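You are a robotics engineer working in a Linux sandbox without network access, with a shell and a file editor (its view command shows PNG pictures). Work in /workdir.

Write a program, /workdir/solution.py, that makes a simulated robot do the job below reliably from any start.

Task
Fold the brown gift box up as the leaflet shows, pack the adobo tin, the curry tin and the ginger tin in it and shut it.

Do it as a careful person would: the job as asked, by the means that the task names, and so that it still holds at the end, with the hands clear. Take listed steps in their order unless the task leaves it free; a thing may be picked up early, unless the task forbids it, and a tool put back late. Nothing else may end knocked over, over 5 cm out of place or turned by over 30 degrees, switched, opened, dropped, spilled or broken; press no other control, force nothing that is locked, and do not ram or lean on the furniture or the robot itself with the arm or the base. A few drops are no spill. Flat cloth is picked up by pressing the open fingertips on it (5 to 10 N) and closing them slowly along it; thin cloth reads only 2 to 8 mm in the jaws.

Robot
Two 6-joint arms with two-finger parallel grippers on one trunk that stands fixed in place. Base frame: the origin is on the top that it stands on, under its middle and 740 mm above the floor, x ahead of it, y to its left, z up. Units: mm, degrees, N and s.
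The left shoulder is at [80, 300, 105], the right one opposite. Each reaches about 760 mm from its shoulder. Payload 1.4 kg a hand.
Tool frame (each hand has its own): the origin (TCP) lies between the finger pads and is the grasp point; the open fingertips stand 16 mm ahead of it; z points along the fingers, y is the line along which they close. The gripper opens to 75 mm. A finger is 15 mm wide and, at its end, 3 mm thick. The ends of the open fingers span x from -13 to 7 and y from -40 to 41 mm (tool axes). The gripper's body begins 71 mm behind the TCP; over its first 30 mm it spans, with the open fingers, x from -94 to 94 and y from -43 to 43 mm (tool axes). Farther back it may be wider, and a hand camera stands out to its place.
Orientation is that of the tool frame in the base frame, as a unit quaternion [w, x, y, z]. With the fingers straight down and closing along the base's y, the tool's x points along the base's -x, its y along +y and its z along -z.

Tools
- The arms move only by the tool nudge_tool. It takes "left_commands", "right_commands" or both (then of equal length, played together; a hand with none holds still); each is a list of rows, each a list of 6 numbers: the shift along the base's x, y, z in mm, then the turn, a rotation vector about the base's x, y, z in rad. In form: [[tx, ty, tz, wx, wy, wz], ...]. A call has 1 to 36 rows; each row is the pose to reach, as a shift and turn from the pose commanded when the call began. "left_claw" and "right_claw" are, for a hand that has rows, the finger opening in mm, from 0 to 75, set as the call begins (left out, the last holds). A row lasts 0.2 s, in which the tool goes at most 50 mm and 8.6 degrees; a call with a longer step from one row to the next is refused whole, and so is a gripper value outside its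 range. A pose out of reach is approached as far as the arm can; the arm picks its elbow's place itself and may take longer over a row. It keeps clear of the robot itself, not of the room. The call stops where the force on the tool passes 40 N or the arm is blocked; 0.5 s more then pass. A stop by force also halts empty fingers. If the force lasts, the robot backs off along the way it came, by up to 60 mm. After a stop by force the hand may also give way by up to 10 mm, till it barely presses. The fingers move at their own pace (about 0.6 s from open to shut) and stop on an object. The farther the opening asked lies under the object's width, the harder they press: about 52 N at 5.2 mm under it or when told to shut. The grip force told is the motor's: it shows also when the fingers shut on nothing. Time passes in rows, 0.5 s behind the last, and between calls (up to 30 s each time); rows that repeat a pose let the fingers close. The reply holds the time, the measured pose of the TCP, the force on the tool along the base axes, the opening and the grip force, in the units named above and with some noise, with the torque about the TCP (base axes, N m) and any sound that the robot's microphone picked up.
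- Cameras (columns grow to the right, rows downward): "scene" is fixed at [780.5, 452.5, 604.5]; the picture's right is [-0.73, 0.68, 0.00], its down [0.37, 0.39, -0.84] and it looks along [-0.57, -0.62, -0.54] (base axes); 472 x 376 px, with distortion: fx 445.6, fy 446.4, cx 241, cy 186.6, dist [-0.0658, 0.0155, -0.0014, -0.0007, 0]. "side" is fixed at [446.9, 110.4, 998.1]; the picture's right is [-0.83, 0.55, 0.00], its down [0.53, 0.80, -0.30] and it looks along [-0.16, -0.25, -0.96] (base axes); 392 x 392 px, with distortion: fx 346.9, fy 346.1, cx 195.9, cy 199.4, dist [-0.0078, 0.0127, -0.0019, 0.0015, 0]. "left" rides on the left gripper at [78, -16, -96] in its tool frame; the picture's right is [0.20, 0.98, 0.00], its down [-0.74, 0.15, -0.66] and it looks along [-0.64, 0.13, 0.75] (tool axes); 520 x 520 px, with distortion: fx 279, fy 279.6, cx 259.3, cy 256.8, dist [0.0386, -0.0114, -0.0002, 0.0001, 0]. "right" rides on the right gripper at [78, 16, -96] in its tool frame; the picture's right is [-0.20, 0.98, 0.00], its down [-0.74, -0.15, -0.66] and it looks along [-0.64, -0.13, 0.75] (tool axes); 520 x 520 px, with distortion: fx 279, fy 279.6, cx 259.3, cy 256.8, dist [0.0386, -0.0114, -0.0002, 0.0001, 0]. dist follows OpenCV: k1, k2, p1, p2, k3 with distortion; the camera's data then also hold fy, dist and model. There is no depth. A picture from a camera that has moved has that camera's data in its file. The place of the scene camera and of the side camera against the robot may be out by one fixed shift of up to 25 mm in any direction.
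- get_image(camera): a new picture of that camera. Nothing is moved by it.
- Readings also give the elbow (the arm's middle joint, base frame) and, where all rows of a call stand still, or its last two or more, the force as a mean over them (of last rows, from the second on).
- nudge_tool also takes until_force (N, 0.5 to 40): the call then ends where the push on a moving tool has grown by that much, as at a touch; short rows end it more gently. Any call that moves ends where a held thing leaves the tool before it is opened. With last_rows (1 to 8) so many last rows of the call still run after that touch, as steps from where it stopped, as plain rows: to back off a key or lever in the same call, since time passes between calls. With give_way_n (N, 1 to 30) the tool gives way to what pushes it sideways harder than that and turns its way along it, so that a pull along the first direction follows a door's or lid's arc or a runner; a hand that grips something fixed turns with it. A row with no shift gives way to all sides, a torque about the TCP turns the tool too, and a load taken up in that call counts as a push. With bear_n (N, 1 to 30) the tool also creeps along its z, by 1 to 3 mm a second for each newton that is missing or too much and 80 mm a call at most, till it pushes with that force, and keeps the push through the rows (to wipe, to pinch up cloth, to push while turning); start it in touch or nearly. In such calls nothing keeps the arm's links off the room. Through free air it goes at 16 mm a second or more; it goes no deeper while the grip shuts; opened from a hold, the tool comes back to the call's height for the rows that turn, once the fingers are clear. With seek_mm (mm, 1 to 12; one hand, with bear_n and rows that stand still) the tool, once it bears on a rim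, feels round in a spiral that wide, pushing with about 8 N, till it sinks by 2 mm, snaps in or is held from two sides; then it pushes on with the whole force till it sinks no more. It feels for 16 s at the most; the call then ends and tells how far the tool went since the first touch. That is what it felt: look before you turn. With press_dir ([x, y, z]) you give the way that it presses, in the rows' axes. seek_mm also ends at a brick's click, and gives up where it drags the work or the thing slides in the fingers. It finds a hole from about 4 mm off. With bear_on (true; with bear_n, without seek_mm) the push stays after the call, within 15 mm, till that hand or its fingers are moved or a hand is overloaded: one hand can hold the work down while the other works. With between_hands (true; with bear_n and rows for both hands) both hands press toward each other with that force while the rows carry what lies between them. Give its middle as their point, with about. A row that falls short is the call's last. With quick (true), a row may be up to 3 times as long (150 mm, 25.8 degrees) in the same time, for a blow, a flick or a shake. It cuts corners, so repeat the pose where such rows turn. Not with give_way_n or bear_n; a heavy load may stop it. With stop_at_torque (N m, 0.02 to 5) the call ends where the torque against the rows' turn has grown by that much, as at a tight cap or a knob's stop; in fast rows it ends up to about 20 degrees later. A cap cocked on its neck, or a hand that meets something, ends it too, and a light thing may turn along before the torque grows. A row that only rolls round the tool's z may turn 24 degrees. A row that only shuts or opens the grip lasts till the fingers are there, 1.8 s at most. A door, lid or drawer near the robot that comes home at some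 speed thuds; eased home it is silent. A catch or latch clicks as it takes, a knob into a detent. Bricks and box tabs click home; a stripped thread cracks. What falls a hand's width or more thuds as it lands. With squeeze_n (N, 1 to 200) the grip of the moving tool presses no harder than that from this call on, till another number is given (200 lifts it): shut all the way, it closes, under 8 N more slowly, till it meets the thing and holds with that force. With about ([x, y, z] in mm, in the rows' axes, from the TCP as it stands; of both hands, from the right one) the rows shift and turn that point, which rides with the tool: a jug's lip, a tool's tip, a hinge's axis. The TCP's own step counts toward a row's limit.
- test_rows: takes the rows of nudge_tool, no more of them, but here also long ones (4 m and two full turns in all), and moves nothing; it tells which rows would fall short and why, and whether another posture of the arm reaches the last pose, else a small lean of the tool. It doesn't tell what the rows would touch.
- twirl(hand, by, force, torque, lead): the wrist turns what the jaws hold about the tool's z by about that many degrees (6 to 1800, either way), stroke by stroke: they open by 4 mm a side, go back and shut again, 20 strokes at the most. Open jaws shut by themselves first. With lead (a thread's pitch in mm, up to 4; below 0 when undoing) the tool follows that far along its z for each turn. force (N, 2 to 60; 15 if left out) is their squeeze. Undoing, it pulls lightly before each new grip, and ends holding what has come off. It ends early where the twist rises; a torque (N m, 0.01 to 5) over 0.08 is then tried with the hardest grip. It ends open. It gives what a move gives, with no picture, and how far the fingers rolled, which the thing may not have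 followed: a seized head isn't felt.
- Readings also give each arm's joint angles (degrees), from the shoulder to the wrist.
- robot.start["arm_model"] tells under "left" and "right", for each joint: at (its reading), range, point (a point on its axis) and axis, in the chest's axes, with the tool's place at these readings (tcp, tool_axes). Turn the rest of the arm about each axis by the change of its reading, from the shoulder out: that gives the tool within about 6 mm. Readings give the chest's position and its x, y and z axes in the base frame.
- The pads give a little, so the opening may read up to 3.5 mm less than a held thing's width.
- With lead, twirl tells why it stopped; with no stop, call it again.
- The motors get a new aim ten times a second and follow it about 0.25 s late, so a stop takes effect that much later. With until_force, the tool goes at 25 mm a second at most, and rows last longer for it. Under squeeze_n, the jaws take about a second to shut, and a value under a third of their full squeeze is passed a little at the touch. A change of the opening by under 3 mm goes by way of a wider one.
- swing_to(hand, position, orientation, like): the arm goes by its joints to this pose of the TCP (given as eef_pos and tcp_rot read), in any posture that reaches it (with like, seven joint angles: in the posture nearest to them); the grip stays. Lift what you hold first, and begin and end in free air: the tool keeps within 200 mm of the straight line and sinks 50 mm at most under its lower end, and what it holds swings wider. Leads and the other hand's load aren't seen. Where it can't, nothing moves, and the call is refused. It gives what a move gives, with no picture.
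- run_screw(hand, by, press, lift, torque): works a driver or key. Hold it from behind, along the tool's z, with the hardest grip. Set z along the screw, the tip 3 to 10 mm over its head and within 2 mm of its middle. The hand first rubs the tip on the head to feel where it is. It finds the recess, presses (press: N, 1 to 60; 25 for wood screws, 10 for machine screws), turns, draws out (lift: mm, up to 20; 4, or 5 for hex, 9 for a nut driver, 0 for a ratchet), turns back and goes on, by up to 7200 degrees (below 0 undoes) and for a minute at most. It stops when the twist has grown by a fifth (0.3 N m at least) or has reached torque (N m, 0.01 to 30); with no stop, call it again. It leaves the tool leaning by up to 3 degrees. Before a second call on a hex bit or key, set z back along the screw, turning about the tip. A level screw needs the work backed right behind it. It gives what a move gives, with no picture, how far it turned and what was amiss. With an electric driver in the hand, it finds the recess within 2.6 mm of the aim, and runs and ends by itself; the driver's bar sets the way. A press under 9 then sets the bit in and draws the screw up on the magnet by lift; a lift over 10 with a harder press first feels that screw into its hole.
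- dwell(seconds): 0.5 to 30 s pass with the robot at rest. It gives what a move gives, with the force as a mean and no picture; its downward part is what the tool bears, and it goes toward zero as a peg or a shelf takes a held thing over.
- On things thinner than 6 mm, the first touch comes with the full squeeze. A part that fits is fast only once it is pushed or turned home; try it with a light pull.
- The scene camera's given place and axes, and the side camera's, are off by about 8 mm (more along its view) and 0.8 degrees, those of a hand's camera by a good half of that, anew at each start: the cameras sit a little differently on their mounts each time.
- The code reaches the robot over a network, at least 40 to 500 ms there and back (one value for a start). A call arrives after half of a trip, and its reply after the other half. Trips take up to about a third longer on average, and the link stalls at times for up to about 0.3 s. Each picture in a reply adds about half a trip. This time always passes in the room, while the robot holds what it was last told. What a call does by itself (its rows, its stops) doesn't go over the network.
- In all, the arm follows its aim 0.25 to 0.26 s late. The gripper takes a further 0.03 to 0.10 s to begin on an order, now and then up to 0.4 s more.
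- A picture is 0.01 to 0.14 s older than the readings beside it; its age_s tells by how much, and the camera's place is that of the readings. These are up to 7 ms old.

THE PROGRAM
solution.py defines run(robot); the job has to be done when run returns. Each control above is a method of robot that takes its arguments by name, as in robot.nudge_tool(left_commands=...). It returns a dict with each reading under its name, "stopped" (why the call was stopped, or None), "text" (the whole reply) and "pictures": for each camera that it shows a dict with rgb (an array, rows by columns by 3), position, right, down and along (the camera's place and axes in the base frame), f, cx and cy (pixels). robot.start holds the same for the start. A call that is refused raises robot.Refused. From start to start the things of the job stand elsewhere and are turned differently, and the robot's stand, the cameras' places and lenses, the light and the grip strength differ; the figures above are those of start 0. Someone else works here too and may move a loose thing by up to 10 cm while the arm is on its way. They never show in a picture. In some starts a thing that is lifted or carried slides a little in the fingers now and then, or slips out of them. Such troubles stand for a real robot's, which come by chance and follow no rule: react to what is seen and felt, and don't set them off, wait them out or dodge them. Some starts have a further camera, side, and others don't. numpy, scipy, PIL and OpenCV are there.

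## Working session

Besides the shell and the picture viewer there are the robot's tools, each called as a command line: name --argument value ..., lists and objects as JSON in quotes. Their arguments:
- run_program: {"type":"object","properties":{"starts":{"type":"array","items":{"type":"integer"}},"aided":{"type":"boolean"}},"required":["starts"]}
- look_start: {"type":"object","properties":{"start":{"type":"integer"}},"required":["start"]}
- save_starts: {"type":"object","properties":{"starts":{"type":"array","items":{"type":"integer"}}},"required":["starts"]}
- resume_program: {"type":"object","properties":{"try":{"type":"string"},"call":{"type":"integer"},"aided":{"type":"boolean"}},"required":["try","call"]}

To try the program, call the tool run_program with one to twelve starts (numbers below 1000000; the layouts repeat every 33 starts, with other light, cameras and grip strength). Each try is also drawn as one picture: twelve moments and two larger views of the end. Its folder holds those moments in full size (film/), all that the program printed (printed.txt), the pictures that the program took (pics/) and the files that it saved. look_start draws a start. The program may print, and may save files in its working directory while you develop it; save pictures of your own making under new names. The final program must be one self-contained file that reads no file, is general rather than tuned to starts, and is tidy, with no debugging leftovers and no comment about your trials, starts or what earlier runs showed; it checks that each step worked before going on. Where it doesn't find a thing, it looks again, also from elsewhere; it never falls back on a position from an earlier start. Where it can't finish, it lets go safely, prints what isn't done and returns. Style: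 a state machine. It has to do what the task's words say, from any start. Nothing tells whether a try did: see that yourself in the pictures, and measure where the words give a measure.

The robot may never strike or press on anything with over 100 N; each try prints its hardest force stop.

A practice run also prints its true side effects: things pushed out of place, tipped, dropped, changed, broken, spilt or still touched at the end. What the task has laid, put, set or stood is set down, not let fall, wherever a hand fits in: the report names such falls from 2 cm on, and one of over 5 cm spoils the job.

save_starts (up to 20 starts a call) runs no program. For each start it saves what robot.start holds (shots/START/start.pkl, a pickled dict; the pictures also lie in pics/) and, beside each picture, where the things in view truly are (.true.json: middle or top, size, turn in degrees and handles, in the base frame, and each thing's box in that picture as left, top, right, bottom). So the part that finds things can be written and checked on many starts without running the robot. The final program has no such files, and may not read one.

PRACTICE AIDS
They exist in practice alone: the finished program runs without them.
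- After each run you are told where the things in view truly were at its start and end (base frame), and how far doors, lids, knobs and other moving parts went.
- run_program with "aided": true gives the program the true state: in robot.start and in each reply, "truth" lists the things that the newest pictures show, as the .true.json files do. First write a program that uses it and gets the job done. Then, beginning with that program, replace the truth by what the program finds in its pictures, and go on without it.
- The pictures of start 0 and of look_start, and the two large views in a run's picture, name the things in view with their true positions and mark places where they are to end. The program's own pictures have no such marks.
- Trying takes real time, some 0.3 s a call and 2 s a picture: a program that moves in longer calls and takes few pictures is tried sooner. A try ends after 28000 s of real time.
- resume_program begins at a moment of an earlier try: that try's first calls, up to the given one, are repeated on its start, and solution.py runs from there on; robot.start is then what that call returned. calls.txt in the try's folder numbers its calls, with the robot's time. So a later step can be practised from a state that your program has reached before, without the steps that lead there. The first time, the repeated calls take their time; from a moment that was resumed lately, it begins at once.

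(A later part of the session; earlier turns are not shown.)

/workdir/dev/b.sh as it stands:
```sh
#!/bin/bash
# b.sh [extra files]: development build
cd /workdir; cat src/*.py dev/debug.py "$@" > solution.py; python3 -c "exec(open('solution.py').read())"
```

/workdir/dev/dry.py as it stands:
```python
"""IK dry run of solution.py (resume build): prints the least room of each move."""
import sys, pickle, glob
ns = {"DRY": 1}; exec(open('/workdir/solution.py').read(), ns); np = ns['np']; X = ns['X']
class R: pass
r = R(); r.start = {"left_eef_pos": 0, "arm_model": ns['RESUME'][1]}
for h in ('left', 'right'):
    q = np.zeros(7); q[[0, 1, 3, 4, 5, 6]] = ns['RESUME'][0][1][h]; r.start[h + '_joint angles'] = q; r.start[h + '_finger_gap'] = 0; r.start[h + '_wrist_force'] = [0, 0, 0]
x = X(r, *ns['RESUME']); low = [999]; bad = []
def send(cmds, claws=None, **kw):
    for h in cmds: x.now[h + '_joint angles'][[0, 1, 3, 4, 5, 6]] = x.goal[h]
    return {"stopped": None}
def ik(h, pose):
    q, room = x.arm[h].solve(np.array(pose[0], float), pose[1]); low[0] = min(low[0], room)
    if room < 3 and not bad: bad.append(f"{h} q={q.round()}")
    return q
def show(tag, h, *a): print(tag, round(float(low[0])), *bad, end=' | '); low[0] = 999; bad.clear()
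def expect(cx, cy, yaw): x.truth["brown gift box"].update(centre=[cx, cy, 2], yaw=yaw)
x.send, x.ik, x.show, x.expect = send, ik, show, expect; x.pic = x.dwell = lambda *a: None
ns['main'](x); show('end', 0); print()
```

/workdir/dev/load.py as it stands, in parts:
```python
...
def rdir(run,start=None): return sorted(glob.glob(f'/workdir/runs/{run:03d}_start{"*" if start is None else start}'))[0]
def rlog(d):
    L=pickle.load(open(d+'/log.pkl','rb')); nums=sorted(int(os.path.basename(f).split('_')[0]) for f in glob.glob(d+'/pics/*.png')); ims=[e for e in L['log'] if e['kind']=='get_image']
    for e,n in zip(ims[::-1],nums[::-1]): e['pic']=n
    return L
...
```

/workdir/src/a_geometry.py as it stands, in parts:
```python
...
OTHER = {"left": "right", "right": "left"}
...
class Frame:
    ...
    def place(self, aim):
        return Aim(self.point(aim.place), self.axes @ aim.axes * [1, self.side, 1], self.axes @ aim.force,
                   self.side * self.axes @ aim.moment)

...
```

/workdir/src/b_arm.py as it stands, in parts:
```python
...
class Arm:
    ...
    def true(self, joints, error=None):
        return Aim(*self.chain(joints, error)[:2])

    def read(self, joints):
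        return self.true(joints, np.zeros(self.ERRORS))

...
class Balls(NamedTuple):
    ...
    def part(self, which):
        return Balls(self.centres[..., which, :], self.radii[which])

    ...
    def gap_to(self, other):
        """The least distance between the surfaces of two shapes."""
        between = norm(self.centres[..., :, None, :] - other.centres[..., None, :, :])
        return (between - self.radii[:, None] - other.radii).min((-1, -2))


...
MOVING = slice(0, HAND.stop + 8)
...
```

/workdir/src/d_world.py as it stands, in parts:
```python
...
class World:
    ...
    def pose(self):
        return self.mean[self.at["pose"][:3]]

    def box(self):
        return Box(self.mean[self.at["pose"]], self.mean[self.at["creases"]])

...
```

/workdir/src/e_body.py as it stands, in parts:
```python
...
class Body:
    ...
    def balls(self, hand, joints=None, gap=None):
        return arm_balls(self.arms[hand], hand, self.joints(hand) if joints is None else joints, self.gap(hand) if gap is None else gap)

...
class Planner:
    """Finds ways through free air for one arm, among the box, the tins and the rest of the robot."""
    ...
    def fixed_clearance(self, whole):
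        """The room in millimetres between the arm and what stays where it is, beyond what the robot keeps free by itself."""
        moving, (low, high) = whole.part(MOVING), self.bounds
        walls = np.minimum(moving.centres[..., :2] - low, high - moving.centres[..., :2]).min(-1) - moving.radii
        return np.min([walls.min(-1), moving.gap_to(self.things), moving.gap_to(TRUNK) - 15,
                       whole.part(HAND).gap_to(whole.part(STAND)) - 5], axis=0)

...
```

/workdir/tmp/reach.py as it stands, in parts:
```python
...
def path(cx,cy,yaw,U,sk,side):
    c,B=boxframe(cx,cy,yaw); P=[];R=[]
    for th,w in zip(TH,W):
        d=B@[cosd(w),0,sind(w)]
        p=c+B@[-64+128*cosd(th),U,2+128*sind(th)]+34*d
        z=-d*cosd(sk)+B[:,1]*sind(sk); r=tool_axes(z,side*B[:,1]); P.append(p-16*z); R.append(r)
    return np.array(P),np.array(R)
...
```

```bash
cd /workdir; cat tmp/st.py; cat > tmp/pk.py <<'E'
src=open('tmp/dry.py').read()
pre,post=src.split("for s in map(int,sys.argv[1:]):")
exec(pre)
_w=Planner.way
def w(self,end,margin,random):
    try: return _w(self,end,margin,random)
    except Trouble:
        ends=np.array([self.body.goal[self.hand][:6],end])
        for q in ends:
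            whole=self.body.balls(self.hand,q,self.gap); m=whole.part(MOVING)
            print(self.hand,q.round(),self.arm.true(q).place.round(),'fix',self.fixed_clearance(whole).round(),'box',self.box.gap_to(m).round(),'other',(m.gap_to(self.other)-25).round())
        print('pose',j.world.pose.round(),'other',self.body.pose(OTHER[self.hand]).place.round(), self.bounds)
        raise
Planner.way=w
exec("for s in map(int,sys.argv[1:]):"+post)
E
OMP_NUM_THREADS=1 python3 tmp/pk.py 16 30
```

```text
exec(open('dev/load.py').read()); exec(open('dev/fake.py').read())
def setup(s):
    S=shot(s); job=Job(Fake(S)); w=job.world; T=truth(s); b=T['brown gift box']
    w.expect_pose(np.r_[b['centre'][:2],b['yaw']],15,0.02)
    for c in job.fixed+list(HANDS): w.correct(job.views[c])
    job.tins={n:np.array(T[n]['centre']) for n in TINS}; P=np.array(list(job.tins.values())); a=unit(P[0]-P[2])
    job.board=Frame((*P[1,:2],np.degrees(np.arctan2(a[1],a[0])))); job.calibrated=list(HANDS)
    if (w.pose[1]+P[1,1])/2>270: job.near,job.far=job.far,job.near
    job.edge=TableEdge.find([w.orient(v) for v in job.views.values()],w.box())
    return job
if __name__=='__main__':
    out={}
    for s in range(33):
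        j=setup(s); out[s]=j.edge and (tuple(j.edge.outward),j.edge.distance); print(s,j.edge and (round(np.degrees(np.arctan2(*j.edge.outward[1::-1]))),round(j.edge.distance)),end='; ')
    pickle.dump(out,open('tmp/edge.pkl','wb'))
left [-38.   3. 127.  65.  76.  50.] [244. 344.  48.] fix 77.0 box 6.0 other 245.0
left [-38.  13.  85.  82.  90.   3.] [290. 470. 146.] fix 91.0 box 70.0 other 332.0
pose [303. 230. 267.] other [258. -16.  87.] [[-110.  -450. ]
 [ 900.   778.8]]
16 fold_ears there is no free way for the left arm ['present_side', 'park', 'travel', 'w']  {}
right [-38.   7. 123.  64.  77.  52.] [ 267. -365.   44.] fix 85.0 box 8.0 other 252.0
right [-36.  13.  86.  81.  93.  -1.] [ 290. -470.  146.] fix 53.0 box 62.0 other 302.0
pose [ 341. -261.  -95.] other [287.  10. 166.] [[-110. -620.]
 [ 900.  450.]]
30 fold_ears there is no free way for the right arm ['present_side', 'park', 'travel', 'w'] bend-2 {'bend_front': 3}
```

```bash
cd /workdir; dev/b.sh; mkdir -p bak/src_1610; cp src/*.py bak/src_1610/
```

```text
(no output)
```

run_program --starts '[0,9,3,24]' --aided true

```text
start 0: the program ran to its end; ended at 169 s after 82 calls; force stops 0; side effects: none; picture: runs/090_start0/film.png
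truly, at the start (base frame, mm): brown gift box middle [286.0, -243.0, 2.0], turned 59.0 degrees; adobo tin middle [342.0, 112.0, 17.0], turned 40.0 degrees; brown gift box inside top [282.0, -241.0, 3.0], turned 59.0 degrees; curry tin middle [276.0, 170.0, 17.0], turned 49.0 degrees; ginger tin middle [209.0, 227.0, 17.0], turned 58.0 degrees; brown gift box front wall middle [368.0, -292.0, 2.0], turned to 0.0 degrees (shut 90.0, open 0.0); brown gift box right front ear middle [433.0, -181.0, 2.0], turned to -0.0 degrees (shut 90.0, open 0.0); brown gift box left front ear middle [301.0, -402.0, 2.0], turned to -0.0 degrees (shut 90.0, open 0.0); white tin board middle [276.0, 170.0, 4.0], turned 49.0 degrees; brown gift box right outer wall middle [355.0, -126.0, 2.0], turned to 0.0 degrees (shut 90.0, open 0.0); brown gift box left outer wall middle [216.0, -359.0, 2.0], turned to 0.0 degrees (shut 90.0, open 0.0); brown gift box right wall top middle [374.0, -95.0, 2.0], turned to 0.0 degrees (shut 90.0, open 0.0); brown gift box back wall middle [203.0, -193.0, 2.0], turned to -0.0 degrees (shut 90.0, open 0.0); brown gift box left wall top middle [197.0, -390.0, 2.0], turned to 0.0 degrees (shut 90.0, open 0.0); brown gift box right inner wall middle [392.0, -65.0, 2.0], turned to 0.0 degrees (shut 90.0, open 0.0); brown gift box right back ear middle [270.0, -83.0, 2.0], turned to 0.0 degrees (shut 90.0, open 0.0)
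truly, at the end (base frame, mm): brown gift box middle [231.0, -284.0, 2.0], turned 99.0 degrees; adobo tin middle [319.0, 115.0, 17.0], turned 36.0 degrees; brown gift box inside top [227.0, -285.0, 3.0], turned 99.0 degrees; curry tin middle [257.0, 177.0, 17.0], turned 45.0 degrees; ginger tin middle [195.0, 240.0, 17.0], turned 54.0 degrees; brown gift box right front ear middle [290.0, -154.0, 36.0], turned to 49.7 degrees (shut 90.0, open 0.0); brown gift box right outer wall middle [209.0, -150.0, 2.0], turned to 0.0 degrees (shut 90.0, open 0.0); brown gift box right wall top middle [203.0, -114.0, 2.0], turned to -0.0 degrees (shut 90.0, open 0.0); brown gift box right inner wall middle [197.0, -80.0, 2.0], turned to -0.0 degrees (shut 90.0, open 0.0); brown gift box front wall middle [322.0, -269.0, 18.0], turned to 31.0 degrees (shut 90.0, open 0.0); brown gift box right back ear middle [116.0, -173.0, 2.0], turned to 0.6 degrees (shut 90.0, open 0.0); brown gift box left inner wall middle [265.0, -488.0, 2.0], turned to 0.2 degrees (shut 90.0, open 0.0); brown gift box left wall top middle [259.0, -454.0, 2.0], turned to 0.3 degrees (shut 90.0, open 0.0); brown gift box left front ear middle [342.0, -396.0, 18.0], turned to 1.1 degrees (shut 90.0, open 0.0); brown gift box left outer wall middle [253.0, -418.0, 2.0], turned to 0.0 degrees (shut 90.0, open 0.0); brown gift box back wall middle [136.0, -300.0, 2.0], turned to -0.0 degrees (shut 90.0, open 0.0)
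truly, parts that move: brown gift box front wall turns from 90 (shut) to 0 (open) degrees: 0 at the start, -1.7 to 63 on the way, 31 at the end; brown gift box right front ear turns from 90 (shut) to 0 (open) degrees: -0 at the start, -0 to 88.7 on the way, 49.7 at the end; brown gift box left front ear turns from 90 (shut) to 0 (open) degrees: -0 at the start, -0 to 1.4 on the way, 1.1 at the end; brown gift box right outer wall turns from 90 (shut) to 0 (open) degrees: 0 at the start, -0.3 to 0.7 on the way, 0 at the end; brown gift box left outer wall turns from 90 (shut) to 0 (open) degrees: 0 at the start, 0 to 0.8 on the way, 0 at the end; brown gift box right wall top turns from 90 (shut) to 0 (open) degrees: 0 at the start, 0 to 0 on the way, -0 at the end; brown gift box back wall turns from 90 (shut) to 0 (open) degrees: -0 at the start, -0.1 to -0 on the way, -0 at the end; brown gift box left wall top turns from 90 (shut) to 0 (open) degrees: 0 at the start, -0.1 to 0.3 on the way, 0.3 at the end
bend_front: an arm fell short of its aim
recover: an arm fell short of its aim
recover: an arm fell short of its aim
recover: an arm fell short of its aim
['79:recover'] setbacks 4

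start 9: the program ran to its end; ended at 296 s after 124 calls; force stops 0; side effects: gift box right dust is still touched; gift box right front ear is still touched; picture: runs/090_start9/film.png
truly, at the start (base frame, mm): brown gift box middle [244.0, 203.0, 2.0], turned 123.0 degrees; adobo tin middle [150.0, 591.0, 17.0], turned -149.0 degrees; brown gift box inside top [241.0, 201.0, 3.0], turned 123.0 degrees; curry tin middle [207.0, 524.0, 17.0], turned -140.0 degrees; ginger tin middle [264.0, 457.0, 17.0], turned -131.0 degrees; brown gift box front wall middle [325.0, 256.0, 2.0], turned to 0.0 degrees (shut 90.0, open 0.0); brown gift box left front ear middle [394.0, 148.0, 2.0], turned to -0.0 degrees (shut 90.0, open 0.0); brown gift box right front ear middle [253.0, 363.0, 2.0], turned to -0.0 degrees (shut 90.0, open 0.0); brown gift box left outer wall middle [318.0, 89.0, 2.0], turned to 0.0 degrees (shut 90.0, open 0.0); brown gift box right outer wall middle [170.0, 317.0, 2.0], turned to 0.0 degrees (shut 90.0, open 0.0); brown gift box left wall top middle [338.0, 59.0, 2.0], turned to 0.0 degrees (shut 90.0, open 0.0); brown gift box right wall top middle [150.0, 347.0, 2.0], turned to 0.0 degrees (shut 90.0, open 0.0); brown gift box left inner wall middle [357.0, 30.0, 2.0], turned to 0.0 degrees (shut 90.0, open 0.0); brown gift box back wall middle [163.0, 150.0, 2.0], turned to -0.0 degrees (shut 90.0, open 0.0); brown gift box right inner wall middle [131.0, 377.0, 2.0], turned to 0.0 degrees (shut 90.0, open 0.0); white tin board middle [207.0, 524.0, 4.0], turned -140.0 degrees
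truly, at the end (base frame, mm): brown gift box middle [317.0, 181.0, 30.0], turned -111.0 degrees; adobo tin middle [151.0, 591.0, 17.0], turned -148.0 degrees; brown gift box inside top [319.0, 180.0, 34.0], turned -111.0 degrees; curry tin middle [209.0, 525.0, 17.0], turned -139.0 degrees; ginger tin middle [266.0, 458.0, 17.0], turned -130.0 degrees; brown gift box right lid wing middle [212.0, 96.0, 82.0], turned to -0.1 degrees (shut 90.0, open 0.0); brown gift box right front ear middle [188.0, 92.0, 3.0], turned to -0.7 degrees (shut 90.0, open 0.0); brown gift box right outer wall middle [268.0, 54.0, 30.0], turned to 0.0 degrees (shut 90.0, open 0.0); brown gift box right wall top middle [255.0, 20.0, 30.0], turned to 0.2 degrees (shut 90.0, open 0.0); brown gift box left inner wall middle [390.0, 375.0, 31.0], turned to 0.5 degrees (shut 90.0, open 0.0); brown gift box right back ear middle [298.0, 51.0, 73.0], turned to -8.5 degrees (shut 90.0, open 0.0); brown gift box lid middle [254.0, 205.0, 82.0], turned to 17.5 degrees (shut 90.0, open 0.0); brown gift box left wall top middle [377.0, 342.0, 31.0], turned to 0.4 degrees (shut 90.0, open 0.0); brown gift box right inner wall middle [243.0, -13.0, 31.0], turned to 0.3 degrees (shut 90.0, open 0.0); brown gift box front wall middle [233.0, 213.0, 3.0], turned to 28.8 degrees (shut 90.0, open 0.0); brown gift box left lid wing middle [295.0, 314.0, 83.0], turned to -1.3 degrees (shut 90.0, open 0.0)
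truly, parts that move: brown gift box front wall turns from 90 (shut) to 0 (open) degrees: 0 at the start, -2.3 to 92.8 on the way, 28.8 at the end; brown gift box left front ear turns from 90 (shut) to 0 (open) degrees: -0 at the start, -0 to 89.3 on the way, 38.6 at the end; brown gift box right front ear turns from 90 (shut) to 0 (open) degrees: -0 at the start, -2.3 to 1.7 on the way, -0.7 at the end; brown gift box left outer wall turns from 90 (shut) to 0 (open) degrees: 0 at the start, -4.5 to 0.8 on the way, -4.5 at the end; brown gift box right outer wall turns from 90 (shut) to 0 (open) degrees: 0 at the start, 0 to 1.5 on the way, 0 at the end; brown gift box left wall top turns from 90 (shut) to 0 (open) degrees: 0 at the start, 0 to 1.5 on the way, 0.4 at the end; brown gift box right wall top turns from 90 (shut) to 0 (open) degrees: 0 at the start, 0 to 0.8 on the way, 0.2 at the end; brown gift box left inner wall turns from 90 (shut) to 0 (open) degrees: 0 at the start, 0 to 2 on the way, 0.5 at the end
crease_back: stopped in row 22 (right hand): the arm was blocked; the commanded pose is now the measured one
recover: an arm fell short of its aim
recover: an arm fell short of its aim
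recover: an arm fell short of its aim
['121:recover'] setbacks 4

start 3: the program ran to its end; ended at 672 s after 258 calls; force stops 0; side effects: gift box left side is still touched; gift box left inner is still touched; picture: runs/090_start3/film.png
truly, at the start (base frame, mm): brown gift box middle [278.0, -218.0, 2.0], turned 81.0 degrees; adobo tin middle [130.0, 99.0, 17.0], turned -85.0 degrees; brown gift box inside top [274.0, -217.0, 3.0], turned 81.0 degrees; curry tin middle [216.0, 120.0, 17.0], turned -76.0 degrees; ginger tin middle [301.0, 141.0, 17.0], turned -67.0 degrees; brown gift box front wall middle [373.0, -232.0, 2.0], turned to 0.0 degrees (shut 90.0, open 0.0); brown gift box left front ear middle [353.0, -359.0, 2.0], turned to -0.0 degrees (shut 90.0, open 0.0); brown gift box left outer wall middle [258.0, -352.0, 2.0], turned to 0.0 degrees (shut 90.0, open 0.0); brown gift box left wall top middle [253.0, -388.0, 2.0], turned to 0.0 degrees (shut 90.0, open 0.0); brown gift box right front ear middle [391.0, -105.0, 2.0], turned to -0.0 degrees (shut 90.0, open 0.0); brown gift box left inner wall middle [247.0, -423.0, 2.0], turned to 0.0 degrees (shut 90.0, open 0.0); brown gift box right outer wall middle [298.0, -83.0, 2.0], turned to 0.0 degrees (shut 90.0, open 0.0); brown gift box back wall middle [183.0, -203.0, 2.0], turned to -0.0 degrees (shut 90.0, open 0.0); brown gift box left back ear middle [165.0, -331.0, 2.0], turned to 0.0 degrees (shut 90.0, open 0.0); white tin board middle [216.0, 120.0, 4.0], turned -76.0 degrees; brown gift box right wall top middle [304.0, -48.0, 2.0], turned to 0.0 degrees (shut 90.0, open 0.0)
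truly, at the end (base frame, mm): brown gift box middle [310.0, -253.0, 2.0], turned -95.0 degrees; adobo tin middle [130.0, 99.0, 17.0], turned -85.0 degrees; brown gift box inside top [314.0, -253.0, 3.0], turned -95.0 degrees; curry tin middle [216.0, 120.0, 17.0], turned -76.0 degrees; ginger tin middle [301.0, 141.0, 17.0], turned -67.0 degrees; brown gift box left wall top middle [318.0, -151.0, 69.0], turned to 45.3 degrees (shut 90.0, open 0.0); brown gift box left inner wall middle [316.0, -169.0, 43.0], turned to 106.8 degrees (shut 90.0, open 0.0); brown gift box left outer wall middle [318.0, -149.0, 34.0], turned to 89.2 degrees (shut 90.0, open 0.0); brown gift box left front ear middle [277.0, -149.0, 37.0], turned to 89.4 degrees (shut 90.0, open 0.0); brown gift box left back ear middle [358.0, -156.0, 37.0], turned to 89.4 degrees (shut 90.0, open 0.0); brown gift box right front ear middle [231.0, -375.0, 33.0], turned to 0.1 degrees (shut 90.0, open 0.0); brown gift box front wall middle [241.0, -247.0, 34.0], turned to 80.5 degrees (shut 90.0, open 0.0); brown gift box right outer wall middle [299.0, -388.0, 2.0], turned to -0.4 degrees (shut 90.0, open 0.0); brown gift box left lid wing middle [393.0, -142.0, 129.0], turned to 1.4 degrees (shut 90.0, open 0.0); brown gift box back wall middle [379.0, -258.0, 34.0], turned to 80.3 degrees (shut 90.0, open 0.0); brown gift box right wall top middle [296.0, -424.0, 2.0], turned to 1.1 degrees (shut 90.0, open 0.0)
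truly, parts that move: brown gift box front wall turns from 90 (shut) to 0 (open) degrees: 0 at the start, -3.9 to 93.7 on the way, 80.5 at the end; brown gift box left front ear turns from 90 (shut) to 0 (open) degrees: -0 at the start, -0 to 150.8 on the way, 89.4 at the end; brown gift box left outer wall turns from 90 (shut) to 0 (open) degrees: 0 at the start, -2.1 to 90.4 on the way, 89.2 at the end; brown gift box left wall top turns from 90 (shut) to 0 (open) degrees: 0 at the start, -0.1 to 64.4 on the way, 45.3 at the end; brown gift box right front ear turns from 90 (shut) to 0 (open) degrees: -0 at the start, -0 to 0.2 on the way, 0.1 at the end; brown gift box left inner wall turns from 90 (shut) to 0 (open) degrees: 0 at the start, 0 to 106.8 on the way, 106.8 at the end; brown gift box right outer wall turns from 90 (shut) to 0 (open) degrees: 0 at the start, -18.1 to 2.1 on the way, -0.4 at the end; brown gift box back wall turns from 90 (shut) to 0 (open) degrees: -0 at the start, -1.2 to 92.1 on the way, 80.3 at the end
fold_ears: the crease 'left front ear' stands at only 70 degrees
roll_side: stopped in row 4 (left hand): the held thing left the tool; the commanded pose is now the measured one
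recover: stopped in row 2 (left hand): the held thing left the tool; the commanded pose is now the measured one
recover: stopped in row 3 (left hand): the held thing left the tool; the commanded pose is now the measured one
['256:recover'] setbacks 4

start 24: the program ran to its end; ended at 900 s after 357 calls; force stops 0; side effects: gift box front is still touched; gift box left side is still touched; gift box left inner is still touched; picture: runs/090_start24/film.png
truly, at the start (base frame, mm): brown gift box middle [325.0, 6.0, 2.0], turned 112.0 degrees; adobo tin middle [277.0, 308.0, 17.0], turned 20.0 degrees; brown gift box inside top [321.0, 4.0, 3.0], turned 112.0 degrees; curry tin middle [234.0, 385.0, 17.0], turned 29.0 degrees; ginger tin middle [192.0, 462.0, 17.0], turned 38.0 degrees; brown gift box left inner wall middle [401.0, -187.0, 2.0], turned to 0.0 degrees (shut 90.0, open 0.0); brown gift box left wall top middle [388.0, -154.0, 2.0], turned to 0.0 degrees (shut 90.0, open 0.0); brown gift box left outer wall middle [375.0, -121.0, 2.0], turned to 0.0 degrees (shut 90.0, open 0.0); brown gift box left back ear middle [284.0, -149.0, 2.0], turned to 0.0 degrees (shut 90.0, open 0.0); brown gift box left front ear middle [461.0, -79.0, 2.0], turned to -0.0 degrees (shut 90.0, open 0.0); white tin board middle [234.0, 385.0, 4.0], turned 29.0 degrees; brown gift box left lid wing middle [189.0, -173.0, 2.0], turned to 0.0 degrees (shut 90.0, open 0.0); brown gift box back wall middle [235.0, -30.0, 2.0], turned to -0.0 degrees (shut 90.0, open 0.0); brown gift box front wall middle [414.0, 41.0, 2.0], turned to 0.0 degrees (shut 90.0, open 0.0); brown gift box lid middle [147.0, -65.0, 2.0], turned to -0.0 degrees (shut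 90.0, open 0.0); brown gift box tuck flap middle [62.0, -99.0, 2.0], turned to -0.0 degrees (shut 90.0, open 0.0)
truly, at the end (base frame, mm): brown gift box middle [313.0, -255.0, 2.0], turned -90.0 degrees; adobo tin middle [277.0, 308.0, 17.0], turned 20.0 degrees; brown gift box inside top [317.0, -255.0, 3.0], turned -90.0 degrees; curry tin middle [234.0, 385.0, 17.0], turned 29.0 degrees; ginger tin middle [192.0, 462.0, 17.0], turned 38.0 degrees; brown gift box left inner wall middle [314.0, -167.0, 41.0], turned to 108.6 degrees (shut 90.0, open 0.0); brown gift box left outer wall middle [314.0, -151.0, 34.0], turned to 89.4 degrees (shut 90.0, open 0.0); brown gift box left wall top middle [314.0, -154.0, 69.0], turned to 52.2 degrees (shut 90.0, open 0.0); brown gift box left back ear middle [354.0, -155.0, 37.0], turned to 89.5 degrees (shut 90.0, open 0.0); brown gift box right front ear middle [247.0, -383.0, 33.0], turned to 1.1 degrees (shut 90.0, open 0.0); brown gift box front wall middle [248.0, -255.0, 34.0], turned to 87.8 degrees (shut 90.0, open 0.0); brown gift box right outer wall middle [312.0, -391.0, 2.0], turned to 0.1 degrees (shut 90.0, open 0.0); brown gift box left lid wing middle [388.0, -140.0, 129.0], turned to 0.3 degrees (shut 90.0, open 0.0); brown gift box back wall middle [382.0, -256.0, 34.0], turned to 81.5 degrees (shut 90.0, open 0.0); brown gift box right wall top middle [311.0, -427.0, 2.0], turned to 0.5 degrees (shut 90.0, open 0.0); brown gift box right back ear middle [381.0, -384.0, 32.0], turned to -0.7 degrees (shut 90.0, open 0.0)
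truly, parts that move: brown gift box left inner wall turns from 90 (shut) to 0 (open) degrees: 0 at the start, 0 to 109.7 on the way, 108.6 at the end; brown gift box left wall top turns from 90 (shut) to 0 (open) degrees: 0 at the start, 0 to 67.7 on the way, 52.2 at the end; brown gift box left outer wall turns from 90 (shut) to 0 (open) degrees: 0 at the start, -1.8 to 96.5 on the way, 89.4 at the end; brown gift box left back ear turns from 90 (shut) to 0 (open) degrees: 0 at the start, -8.7 to 154.7 on the way, 89.5 at the end; brown gift box left front ear turns from 90 (shut) to 0 (open) degrees: -0 at the start, -0 to 152.5 on the way, 91.2 at the end; brown gift box left lid wing turns from 90 (shut) to 0 (open) degrees: 0 at the start, -1.5 to 6.2 on the way, 0.3 at the end; brown gift box back wall turns from 90 (shut) to 0 (open) degrees: -0 at the start, -0.3 to 95.4 on the way, 81.5 at the end; brown gift box front wall turns from 90 (shut) to 0 (open) degrees: 0 at the start, -3.4 to 93.5 on the way, 87.8 at the end
roll_side: stopped in row 3 (left hand): the held thing left the tool; the commanded pose is now the measured one
roll_side: stopped in row 3 (left hand): the held thing left the tool; the commanded pose is now the measured one
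roll_side: the left hand has not got the doubled side wall
roll_side: stopped in row 3 (left hand): the held thing left the tool; the commanded pose is now the measured one
['329:roll_side'] setbacks 4
```

```bash
cd /workdir; for s in 0 9 3 24; do echo "#### $s"; cat runs/090_start$s/notes.txt | cut -c1-190; done; ls -la --time-style=full-iso runs/090_start*/notes.txt runs/090_start*/snap_0_survey.pkl; ls runs/090_start0
```

```text
#### 0
== 0 survey
== 33 drag_to_edge
   station [ 351. -137.   59.] room 8
45 L 348,-147,60 e-7,-1,0
   station [ 353. -138.   60.] room 9
== 45 lift_ear
   station [ 217. -269.  102.] room 24
62 L 224,-275,100 e-8,0,-0 rfe=48/50
== 62 bend_front
   !! 73 the arm would meet the robot's body; short by 11.0 mm and 0.0 degrees)
TROUBLE an arm fell short of its aim @ bend_front release move play send
== 73 recover
   !! 76 the arm would meet the robot's body; short by 17.0 mm and 1.0 degrees)
TROUBLE an arm fell short of its aim @ recover let_go release move play send
== 76 recover
   !! 79 the arm would meet the robot's body; short by 18.0 mm and 1.0 degrees)
TROUBLE an arm fell short of its aim @ recover let_go release move play send
== 79 recover
   !! 82 the arm would meet the robot's body; short by 17.0 mm and 1.0 degrees)
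TROUBLE an arm fell short of its aim @ recover let_go release move play send
#### 9
== 0 survey
== 32 drag_to_edge
   station [317. 159. 122.] room 25
44 L 322,144,121 e11,-4,-2
   station [317. 145. 121.] room 25
== 44 lift_ear
   station [217. 142.  93.] room 25
61 L 224,159,94 e11,-2,-2 lfe=51/49
== 61 bend_front
76 L 205,174,93 e12,-1,-1 fr=30/32
== 76 turn_round
   station [351. 193. 253.] room 22
93 L 345,197,253 e12,-5,-1 fr=90/91
== 93 raise_back
107 L 350,202,253 e13,-5,-1 fr=54/54 ba=89/90 li=6/6
== 107 crease_back
   STOP 112 stopped in row 22 (right hand): the arm was blocked; the commanded pose is now the measured one
TROUBLE stopped in row 22 (right hand): the arm was blocked; the commanded pose is now the measured one @ crease_back perform move play send
== 112 recover
   !! 118  the arm would meet the robot's body; short by 3.0 mm and 1.0 degrees)
TROUBLE an arm fell short of its aim @ recover let_go release move play send
== 118 recover
   !! 121 the arm would meet the robot's body; short by 22.0 mm and 3.0 degrees)
TROUBLE an arm fell short of its aim @ recover let_go release move play send
== 121 recover
   !! 124 the arm would meet the robot's body; short by 22.0 mm and 3.0 degrees)
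TROUBLE an arm fell short of its aim @ recover let_go release move play send
#### 3
== 0 survey
== 33 drag_to_edge
   station [ 390. -219.   81.] room 17
45 L 402,-216,77 e3,-1,0
   station [ 343. -178.   77.] room 25
57 L 343,-176,81 e3,-1,0
   station [ 390. -177.   81.] room 17
69 L 405,-172,80 e2,-2,0
   station [ 392. -172.   80.] room 12
81 L 384,-172,81 e3,-2,0
   station [ 390. -172.   81.] room 15
== 81 lift_ear
   station [ 319. -187.   80.] room 17
97 L 331,-176,83 e3,-1,0 lfe=49/48
== 97 bend_front
112 L 316,-161,83 e3,-1,0 fr=30/30
== 112 turn_round
   station [ 328. -181.  -77.] room 22
128 L 320,-181,283 e3,-1,-0 fr=91/92
== 128 raise_back
142 L 325,-191,285 e3,-0,-0 fr=54/54 ba=90/88 li=-2/7
== 142 crease_back
163 L 329,-193,284 e2,-1,0 t1 ba=79 li=7 lw=7/1 rw=7/1
== 163 fold_ears
   station [ 291. -263.  -95.] room 25
178 L 291,-267,266 e3,-2,0 fr=85/89 ba=76/75 lfe=45/42
   unseen lfe
197 L 287,-265,268 e2,-2,-0 ba=65/66 lfe=70/70 lbe=98/96
TROUBLE the crease 'left front ear' stands at only 70 degrees @ fold_ears confirm
== 197 recover
207 L 308,-269,273 e2,-2,-0 t1 fr=54/54
== 207 fold_ears
   station [ 309. -255.  -95.] room 25
222 L 306,-254,266 e2,-2,-0 fr=88/89
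239 L 307,-253,265 e3,-1,-1 lfe=91/90
== 239 roll_side
   STOP 255 stopped in row 4 (left hand): the held thing left the tool; the commanded pose is now the measured one
TROUBLE stopped in row 4 (left hand): the held thing left the tool; the commanded pose is now the measured one @ roll_side sink_tabs grip play send
== 255 recover
   STOP 256 stopped in row 2 (left hand): the held thing left the tool; the commanded pose is now the measured one
TROUBLE stopped in row 2 (left hand): the held thing left the tool; the commanded pose is now the measured one @ recover let_go release relax send
== 256 recover
   STOP 258 stopped in row 3 (left hand): the held thing left the tool; the commanded pose is now the measured one
TROUBLE stopped in row 3 (left hand): the held thing left the tool; the commanded pose is now the measured one @ recover let_go release grip play send
#### 24
== 0 survey
== 32 drag_to_edge
   station [367.   1. 111.] room 25
44 L 376,-4,112 e-7,-2,0
   station [365.  -4. 112.] room 25
57 L 359,-4,112 e-7,-2,0
   station [365.  -4. 112.] room 25
== 57 lift_ear
   station [ 309. -124.   93.] room 18
73 L 315,-111,96 e-7,-3,-0 lfe=49/49
== 73 bend_front
88 L 305,-101,95 e-7,-2,-0 fr=31/31
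== 88 turn_round
   station [ 361. -209.  -74.] room 25
104 L 359,-211,287 e-7,-2,0 fr=90/90
== 104 raise_back
   unseen f
   unseen f
122 L 362,-219,288 e-6,-0,-1 fr=54/54 ba=85/88 li=10/7
== 122 crease_back
143 L 363,-221,289 e-7,-0,0 ba=78 lfe=48/43
== 143 fold_ears
   station [ 305. -255.  -92.] room 25
158 L 305,-253,269 e-7,1,0 fr=85/89 ba=79/76
   unseen lfe
177 L 306,-256,268 e-7,-2,-1 ba=67/69 lfe=91/91 lbe=93/92
== 177 roll_side
   STOP 193 stopped in row 3 (left hand): the held thing left the tool; the commanded pose is now the measured one
TROUBLE stopped in row 3 (left hand): the held thing left the tool; the commanded pose is now the measured one @ roll_side sink_tabs grip play send
== 193 recover
   unseen rfe
207 L 297,-253,274 e-7,-1,-0 fr=52/54 ba=79/78 fl=5/0 lfe=82/85 lbe=86/89 lo=50/50 lt=44/34 li=50/60
== 207 roll_side
   station [ 305. -255.  -92.] room 25
   unseen lbe
   unseen lbe
226 L 302,-253,269 e-8,0,0 fr=87/89 lbe=93/89
   STOP 238 stopped in row 3 (left hand): the held thing left the tool; the commanded pose is now the measured one
TROUBLE stopped in row 3 (left hand): the held thing left the tool; the commanded pose is now the measured one @ roll_side sink_tabs grip play send
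== 238 recover
   unseen lfe rfe
252 L 290,-253,273 e-7,-2,0 fr=53/54 lt=34/33 li=60/64
== 252 fold_ears
   station [ 305. -255.  -92.] room 25
267 L 304,-254,269 e-7,0,0 fr=86/89
   unseen lfe lbe
   unseen lfe lbe
   unseen lfe lbe
288 L 346,-270,265 e-12,4,0 fr=86/80 lfe=95/91 lo=50/40
== 288 roll_side
TROUBLE the left hand has not got the doubled side wall @ roll_side sink_tabs check_grip
== 315 recover
   unseen lfe lbe lw rfe
329 L 353,-276,269 e-6,0,0 fr=53/54 ba=75/72 li=2/9 lo=58/54 lt=28/34 li=71/66 rbe=-5
== 329 roll_side
   station [ 305. -255.  -92.] room 25
344 L 307,-255,269 e-7,1,0 fr=86/88
   STOP 357 stopped in row 3 (left hand): the held thing left the tool; the commanded pose is now the measured one
TROUBLE stopped in row 3 (left hand): the held thing left the tool; the commanded pose is now the measured one @ roll_side sink_tabs perform move play send
-rw-r--r-- 1 agent agent  907 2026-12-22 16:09:32.284746292 +0000 runs/090_start0/notes.txt
-rw-r--r-- 1 agent agent 6844 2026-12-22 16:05:35.364278657 +0000 runs/090_start0/snap_0_survey.pkl
-rw-r--r-- 1 agent agent 2447 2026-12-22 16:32:41.669206537 +0000 runs/090_start24/notes.txt
-rw-r--r-- 1 agent agent 6933 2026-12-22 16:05:34.676279132 +0000 runs/090_start24/snap_0_survey.pkl
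-rw-r--r-- 1 agent agent 1995 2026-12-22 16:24:45.154518057 +0000 runs/090_start3/notes.txt
-rw-r--r-- 1 agent agent 6897 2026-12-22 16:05:35.192717371 +0000 runs/090_start3/snap_0_survey.pkl
-rw-r--r-- 1 agent agent 1215 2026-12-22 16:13:28.377908539 +0000 runs/090_start9/notes.txt
-rw-r--r-- 1 agent agent 6924 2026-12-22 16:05:35.036278643 +0000 runs/090_start9/snap_0_survey.pkl
calls.txt
film
film.png
log.pkl
notes.txt
pics
printed.txt
snap_0_survey.pkl
snap_33_drag_to_edge.pkl
snap_45_lift_ear.pkl
snap_62_bend_front.pkl
snap_73_recover.pkl
snap_76_recover.pkl
snap_79_recover.pkl
snap_82_recover.pkl
solution.py
```

```bash
cd /workdir; cat dev/load.py; python3 - <<'E'
import glob,os,pickle
exec(open('dev/load.py').read())
for s in (24,3):
    d=rdir(90,s); L=rlog(d)['log']
    fs=sorted(glob.glob(d+'/snap_*.pkl'),key=os.path.getmtime)
    for a,b in zip(fs,fs[1:]):
        n0,n1=[int(os.path.basename(x).split('_')[1]) for x in (a,b)]
        es=[e for e in L if n0<e['n']<=n1]
        c=[e['reply'].get('clock') for e in es if e['reply'].get('clock') is not None]
        print(os.path.basename(a)[5:-4],f"{os.path.getmtime(b)-os.path.getmtime(a):.0f}s pics",sum(e['kind']=='get_image' for e in es),'calls',len(es),'clock',c[-1] if c else None)
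E
head -20 runs/090_start0/calls.txt | cut -c1-200; nproc; uptime
```

```text
import sys,os,pickle,json,glob,time
for _f in sorted(glob.glob('/workdir/src/*.py')): exec(compile(open(_f).read(),_f,'exec'))
np.set_printoptions(suppress=True,precision=1,linewidth=180)
from PIL import Image
def shot(s): return pickle.load(open(f'/workdir/shots/{s}/start.pkl','rb'))
def truth(s):
    th={}
    for f in glob.glob(f'/workdir/shots/{s}/pics/*.true.json'):
        for t in json.load(open(f))['things']: th[t['name']]=t
    return th
def rundir(run): return sorted(glob.glob('/workdir/runs/*'))[run] if run<0 else glob.glob(f'/workdir/runs/{run:03d}_*')[0]
def runpic(run,name):
    d=rundir(run); p=json.load(open(f'{d}/pics/{name}.json')); p['rgb']=np.array(Image.open(f'{d}/pics/{name}.png').convert('RGB')); return p
def runlog(run): return pickle.load(open(rundir(run)+'/log.pkl','rb'))
def drawn(world,view,scale=1,box=None):
    im=cv2.resize(np.clip(view.image,0,255).astype(np.uint8)[...,::-1],None,fx=scale,fy=scale,interpolation=cv2.INTER_CUBIC).copy()
    o=Outline(world.orient(view),box or world.box())
    if len(o.points):
        for p,l,f in zip(o.pixels,o.likelihoods(view),o.free):
            cv2.circle(im,tuple(((p+.5)*scale*4-2).round().astype(int)),5,((0,200,0) if f else (255,160,0)) if l>.4 else (0,0,255),-1,cv2.LINE_AA,2)
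    return im
def sheet(ims,cols,w=400,labels=None,name='a'):
    ims=[cv2.resize(i,(w,int(w*i.shape[0]/i.shape[1])),interpolation=cv2.INTER_AREA) for i in ims]; h=max(i.shape[0] for i in ims)
    for i,l in zip(ims,labels or []): cv2.putText(i,str(l),(4,16),0,.55,(0,0,255),2)
    ims=[np.pad(i,((0,h-i.shape[0]),(0,0),(0,0))) for i in ims]
    while len(ims)%cols: ims.append(ims[0]*0)
    cv2.imwrite(f'/workdir/tmp/{name}.png',np.vstack([np.hstack(ims[i:i+cols]) for i in range(0,len(ims),cols)]))
def startviews(S):
    arms={h:Arm(S['arm_model'][h],np.array(S['chest position'])) for h in HANDS}; w=World(arms)
    q={h:np.array(S[h+'_joint angles'])[Arm.JOINTS] for h in HANDS}; views={}
    for c,p in S['pictures'].items():
        balls=TRUNK.joined(*[arm_balls(arms[h],h,q[h],75).part(GRIPPER if h==c else slice(None)) for h in HANDS])
        views[c]=View(c,p,q.get(c),balls)
    return w,views
def rdir(run,start=None): return sorted(glob.glob(f'/workdir/runs/{run:03d}_start{"*" if start is None else start}'))[0]
def rlog(d):
    L=pickle.load(open(d+'/log.pkl','rb')); nums=sorted(int(os.path.basename(f).split('_')[0]) for f in glob.glob(d+'/pics/*.png')); ims=[e for e in L['log'] if e['kind']=='get_image']
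    for e,n in zip(ims[::-1],nums[::-1]): e['pic']=n
    return L
def rpic(d,n,cam):
    p=json.load(open(f'{d}/pics/{n:03d}_{cam}.json')); p['rgb']=np.array(Image.open(f'{d}/pics/{n:03d}_{cam}.png').convert('RGB')); return p
def rq(reply,h): return np.array(reply[h+'_joint angles'])[Arm.JOINTS]
0_survey 105s pics 16 calls 32 clock 77.2
32_drag_to_edge 70s pics 10 calls 25 clock 125.0
57_lift_ear 46s pics 6 calls 16 clock 154.3
73_bend_front 43s pics 6 calls 15 clock 183.6
88_turn_round 68s pics 6 calls 16 clock 217.5
104_raise_back 96s pics 6 calls 18 clock 254.6
122_crease_back 208s pics 5 calls 21 clock 381.8
143_fold_ears 191s pics 11 calls 34 clock 486.6
177_roll_side 73s pics 2 calls 16 clock 519.5
193_recover 44s pics 5 calls 14 clock 548.3
207_roll_side 114s pics 10 calls 31 clock 615.5
238_recover 66s pics 5 calls 14 clock 649.9
252_fold_ears 184s pics 12 calls 36 clock 757.3
288_roll_side 114s pics 2 calls 27 clock 810.9
315_recover 58s pics 5 calls 14 clock 839.0
329_roll_side 148s pics 8 calls 28 clock 899.7
0_survey 109s pics 16 calls 33 clock 85.6
33_drag_to_edge 119s pics 20 calls 48 clock 162.0
81_lift_ear 40s pics 6 calls 16 clock 189.9
97_bend_front 50s pics 6 calls 15 clock 220.3
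112_turn_round 78s pics 6 calls 16 clock 256.3
128_raise_back 60s pics 4 calls 14 clock 284.0
142_crease_back 209s pics 5 calls 21 clock 410.4
163_fold_ears 199s pics 11 calls 34 clock 514.5
197_recover 34s pics 4 calls 10 clock 535.6
207_fold_ears 161s pics 10 calls 32 clock 634.0
239_roll_side 85s pics 2 calls 16 clock 668.8
255_recover 2s pics 0 calls 1 clock 669.6
256_recover 3s pics 0 calls 2 clock 671.9
1 8.1 s nudge_tool
2 8.2 s get_image
3 15.1 s nudge_tool
4 15.2 s get_image
5 18.5 s nudge_tool
6 18.5 s get_image
7 27.1 s nudge_tool
8 28.1 s nudge_tool
9 28.1 s get_image
10 33.6 s nudge_tool
11 33.6 s get_image
12 36.1 s nudge_tool
13 36.2 s get_image
14 39.7 s nudge_tool
15 39.7 s get_image
16 42.8 s nudge_tool
17 48.6 s nudge_tool
18 48.6 s get_image
19 52.3 s nudge_tool
20 52.3 s get_image
2
 16:34:43 up  4:23,  0 users,  load average: 0.16, 0.08, 0.18
```

```bash
cd /workdir; cat tmp/tr.py tmp/pp.py tmp/ko.py; grep -n "held thing" -r runs/08[5-9]*/notes.txt | head
```

```text
"""tr.py run start from to : per call, actual tip vs aim in the box frame"""
exec(open('dev/load.py').read())
run,s,a,b=map(int,sys.argv[1:5]); d=rdir(run,s); L=rlog(d); S=L['start']
arms={h:Arm(S['arm_model'][h],np.array(S['chest position'])) for h in HANDS}; w=World(arms)
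for e in L['log']:
    if not a<=e['n']<=b: continue
    w.set_mean(e['mean']); r=e['reply']
    if e['kind']=='get_image': print(e['n'],'pic',e['pic'],e['args']['camera']); continue
    t=f"{e['n']}"+(' dwell' if e['kind']=='dwell' else '')
    for h in HANDS:
        if h+'_commands' in e['args']:
            F=Frame(w.pose,SIDE[h]); p=F.local(arms[h].true(rq(r,h))); g=F.local(arms[h].true(e['sent'][1][h][:6]))
            t+=f" {h[0]} tip{p.tip.round().astype(int)} off{(p.tip-g.tip).round().astype(int)} rot{turn_between(g.axes,p.axes).round().astype(int)} gap{r[h+'_finger_gap']:.0f}"
    print(t,r['stopped'] or '','CLICK'*('click' in r['text']))
"""pp.py run start n1 n2 ... : sheet of pictures (by picture number), cropped about the box for fixed cameras"""
exec(open('dev/load.py').read())
run,s=int(sys.argv[1]),int(sys.argv[2]); d=rdir(run,s); L=rlog(d); S=L['start']
arms={h:Arm(S['arm_model'][h],np.array(S['chest position'])) for h in HANDS}; w=World(arms)
ims=[];labs=[]
for a in sys.argv[3:]:
    e=[e for e in L['log'] if e['n']>=int(a) and e['kind']=='get_image'][0]; cam=e['args']['camera']; p=rpic(d,e['pic'],cam); im=p['rgb'][...,::-1]
    if cam not in HANDS:
        w.set_mean(e['mean']); v=w.orient(View(cam,p,None,TRUNK)); c=v.project(np.r_[w.pose[:2],30]); r=int(260*p['f']/v.depths(np.r_[w.pose[:2],30]))
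        im=np.pad(im,((300,300),(300,300),(0,0)))[int(c[1])+300-r:int(c[1])+300+r,int(c[0])+300-r:int(c[0])+300+r]
    ims.append(cv2.resize(im,(500,500),interpolation=cv2.INTER_CUBIC)); labs.append(f'{a} {cam}')
sheet(ims,min(3,len(ims)),int(os.environ.get('W',450)),labs)
"""ko.py run start call : model clearances along the rows of a call"""
exec(open('dev/load.py').read())
import re
run,s,n=map(int,sys.argv[1:4]); L=rlog(rdir(run,s)); S=shot(s%33) if 'arm_model' not in L['start'] else L['start']
arms={h:Arm(S['arm_model'][h],np.array(S['chest position'])) for h in HANDS}
e=[e for e in L['log'] if e['n']==n][0]; prev=[p for p in L['log'] if p['n']<n][-1]
print([l[:260] for l in e['reply']['text'].split('\n') if 'short' in l])
for h in HANDS:
    if h+'_commands' not in e['args']: continue
    p=arms[h].read(prev['sent'][0][h]); other=arm_balls(arms[OTHER[h]],OTHER[h],prev['sent'][0][OTHER[h]],prev['reply'].get(OTHER[h]+'_finger_gap',40))
    rows=np.array(e['args'][h+'_commands']); first=int(re.search(r'row (\d+)',e['reply']['text']).group(1))
    for i in range(max(0,first-3),min(len(rows),first+1)):
        r=rows[i]; q,room=arms[h].solve(Aim(p.place+r[:3],turn(np.degrees(r[3:]))@p.axes)); b=arm_balls(arms[h],h,q,2)
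        d=np.hypot(*b.centres[:,:2].T)-b.radii; k=d.argmin()
        print(h,i+1,q.round(),'room',round(float(room)),'axis gap',d[k].round(),'ball',k-HAND.stop,b.centres[k].round(),'other',b.part(MOVING).gap_to(other).round(),'self',b.part(HAND).gap_to(b.part(STAND)).round())
```

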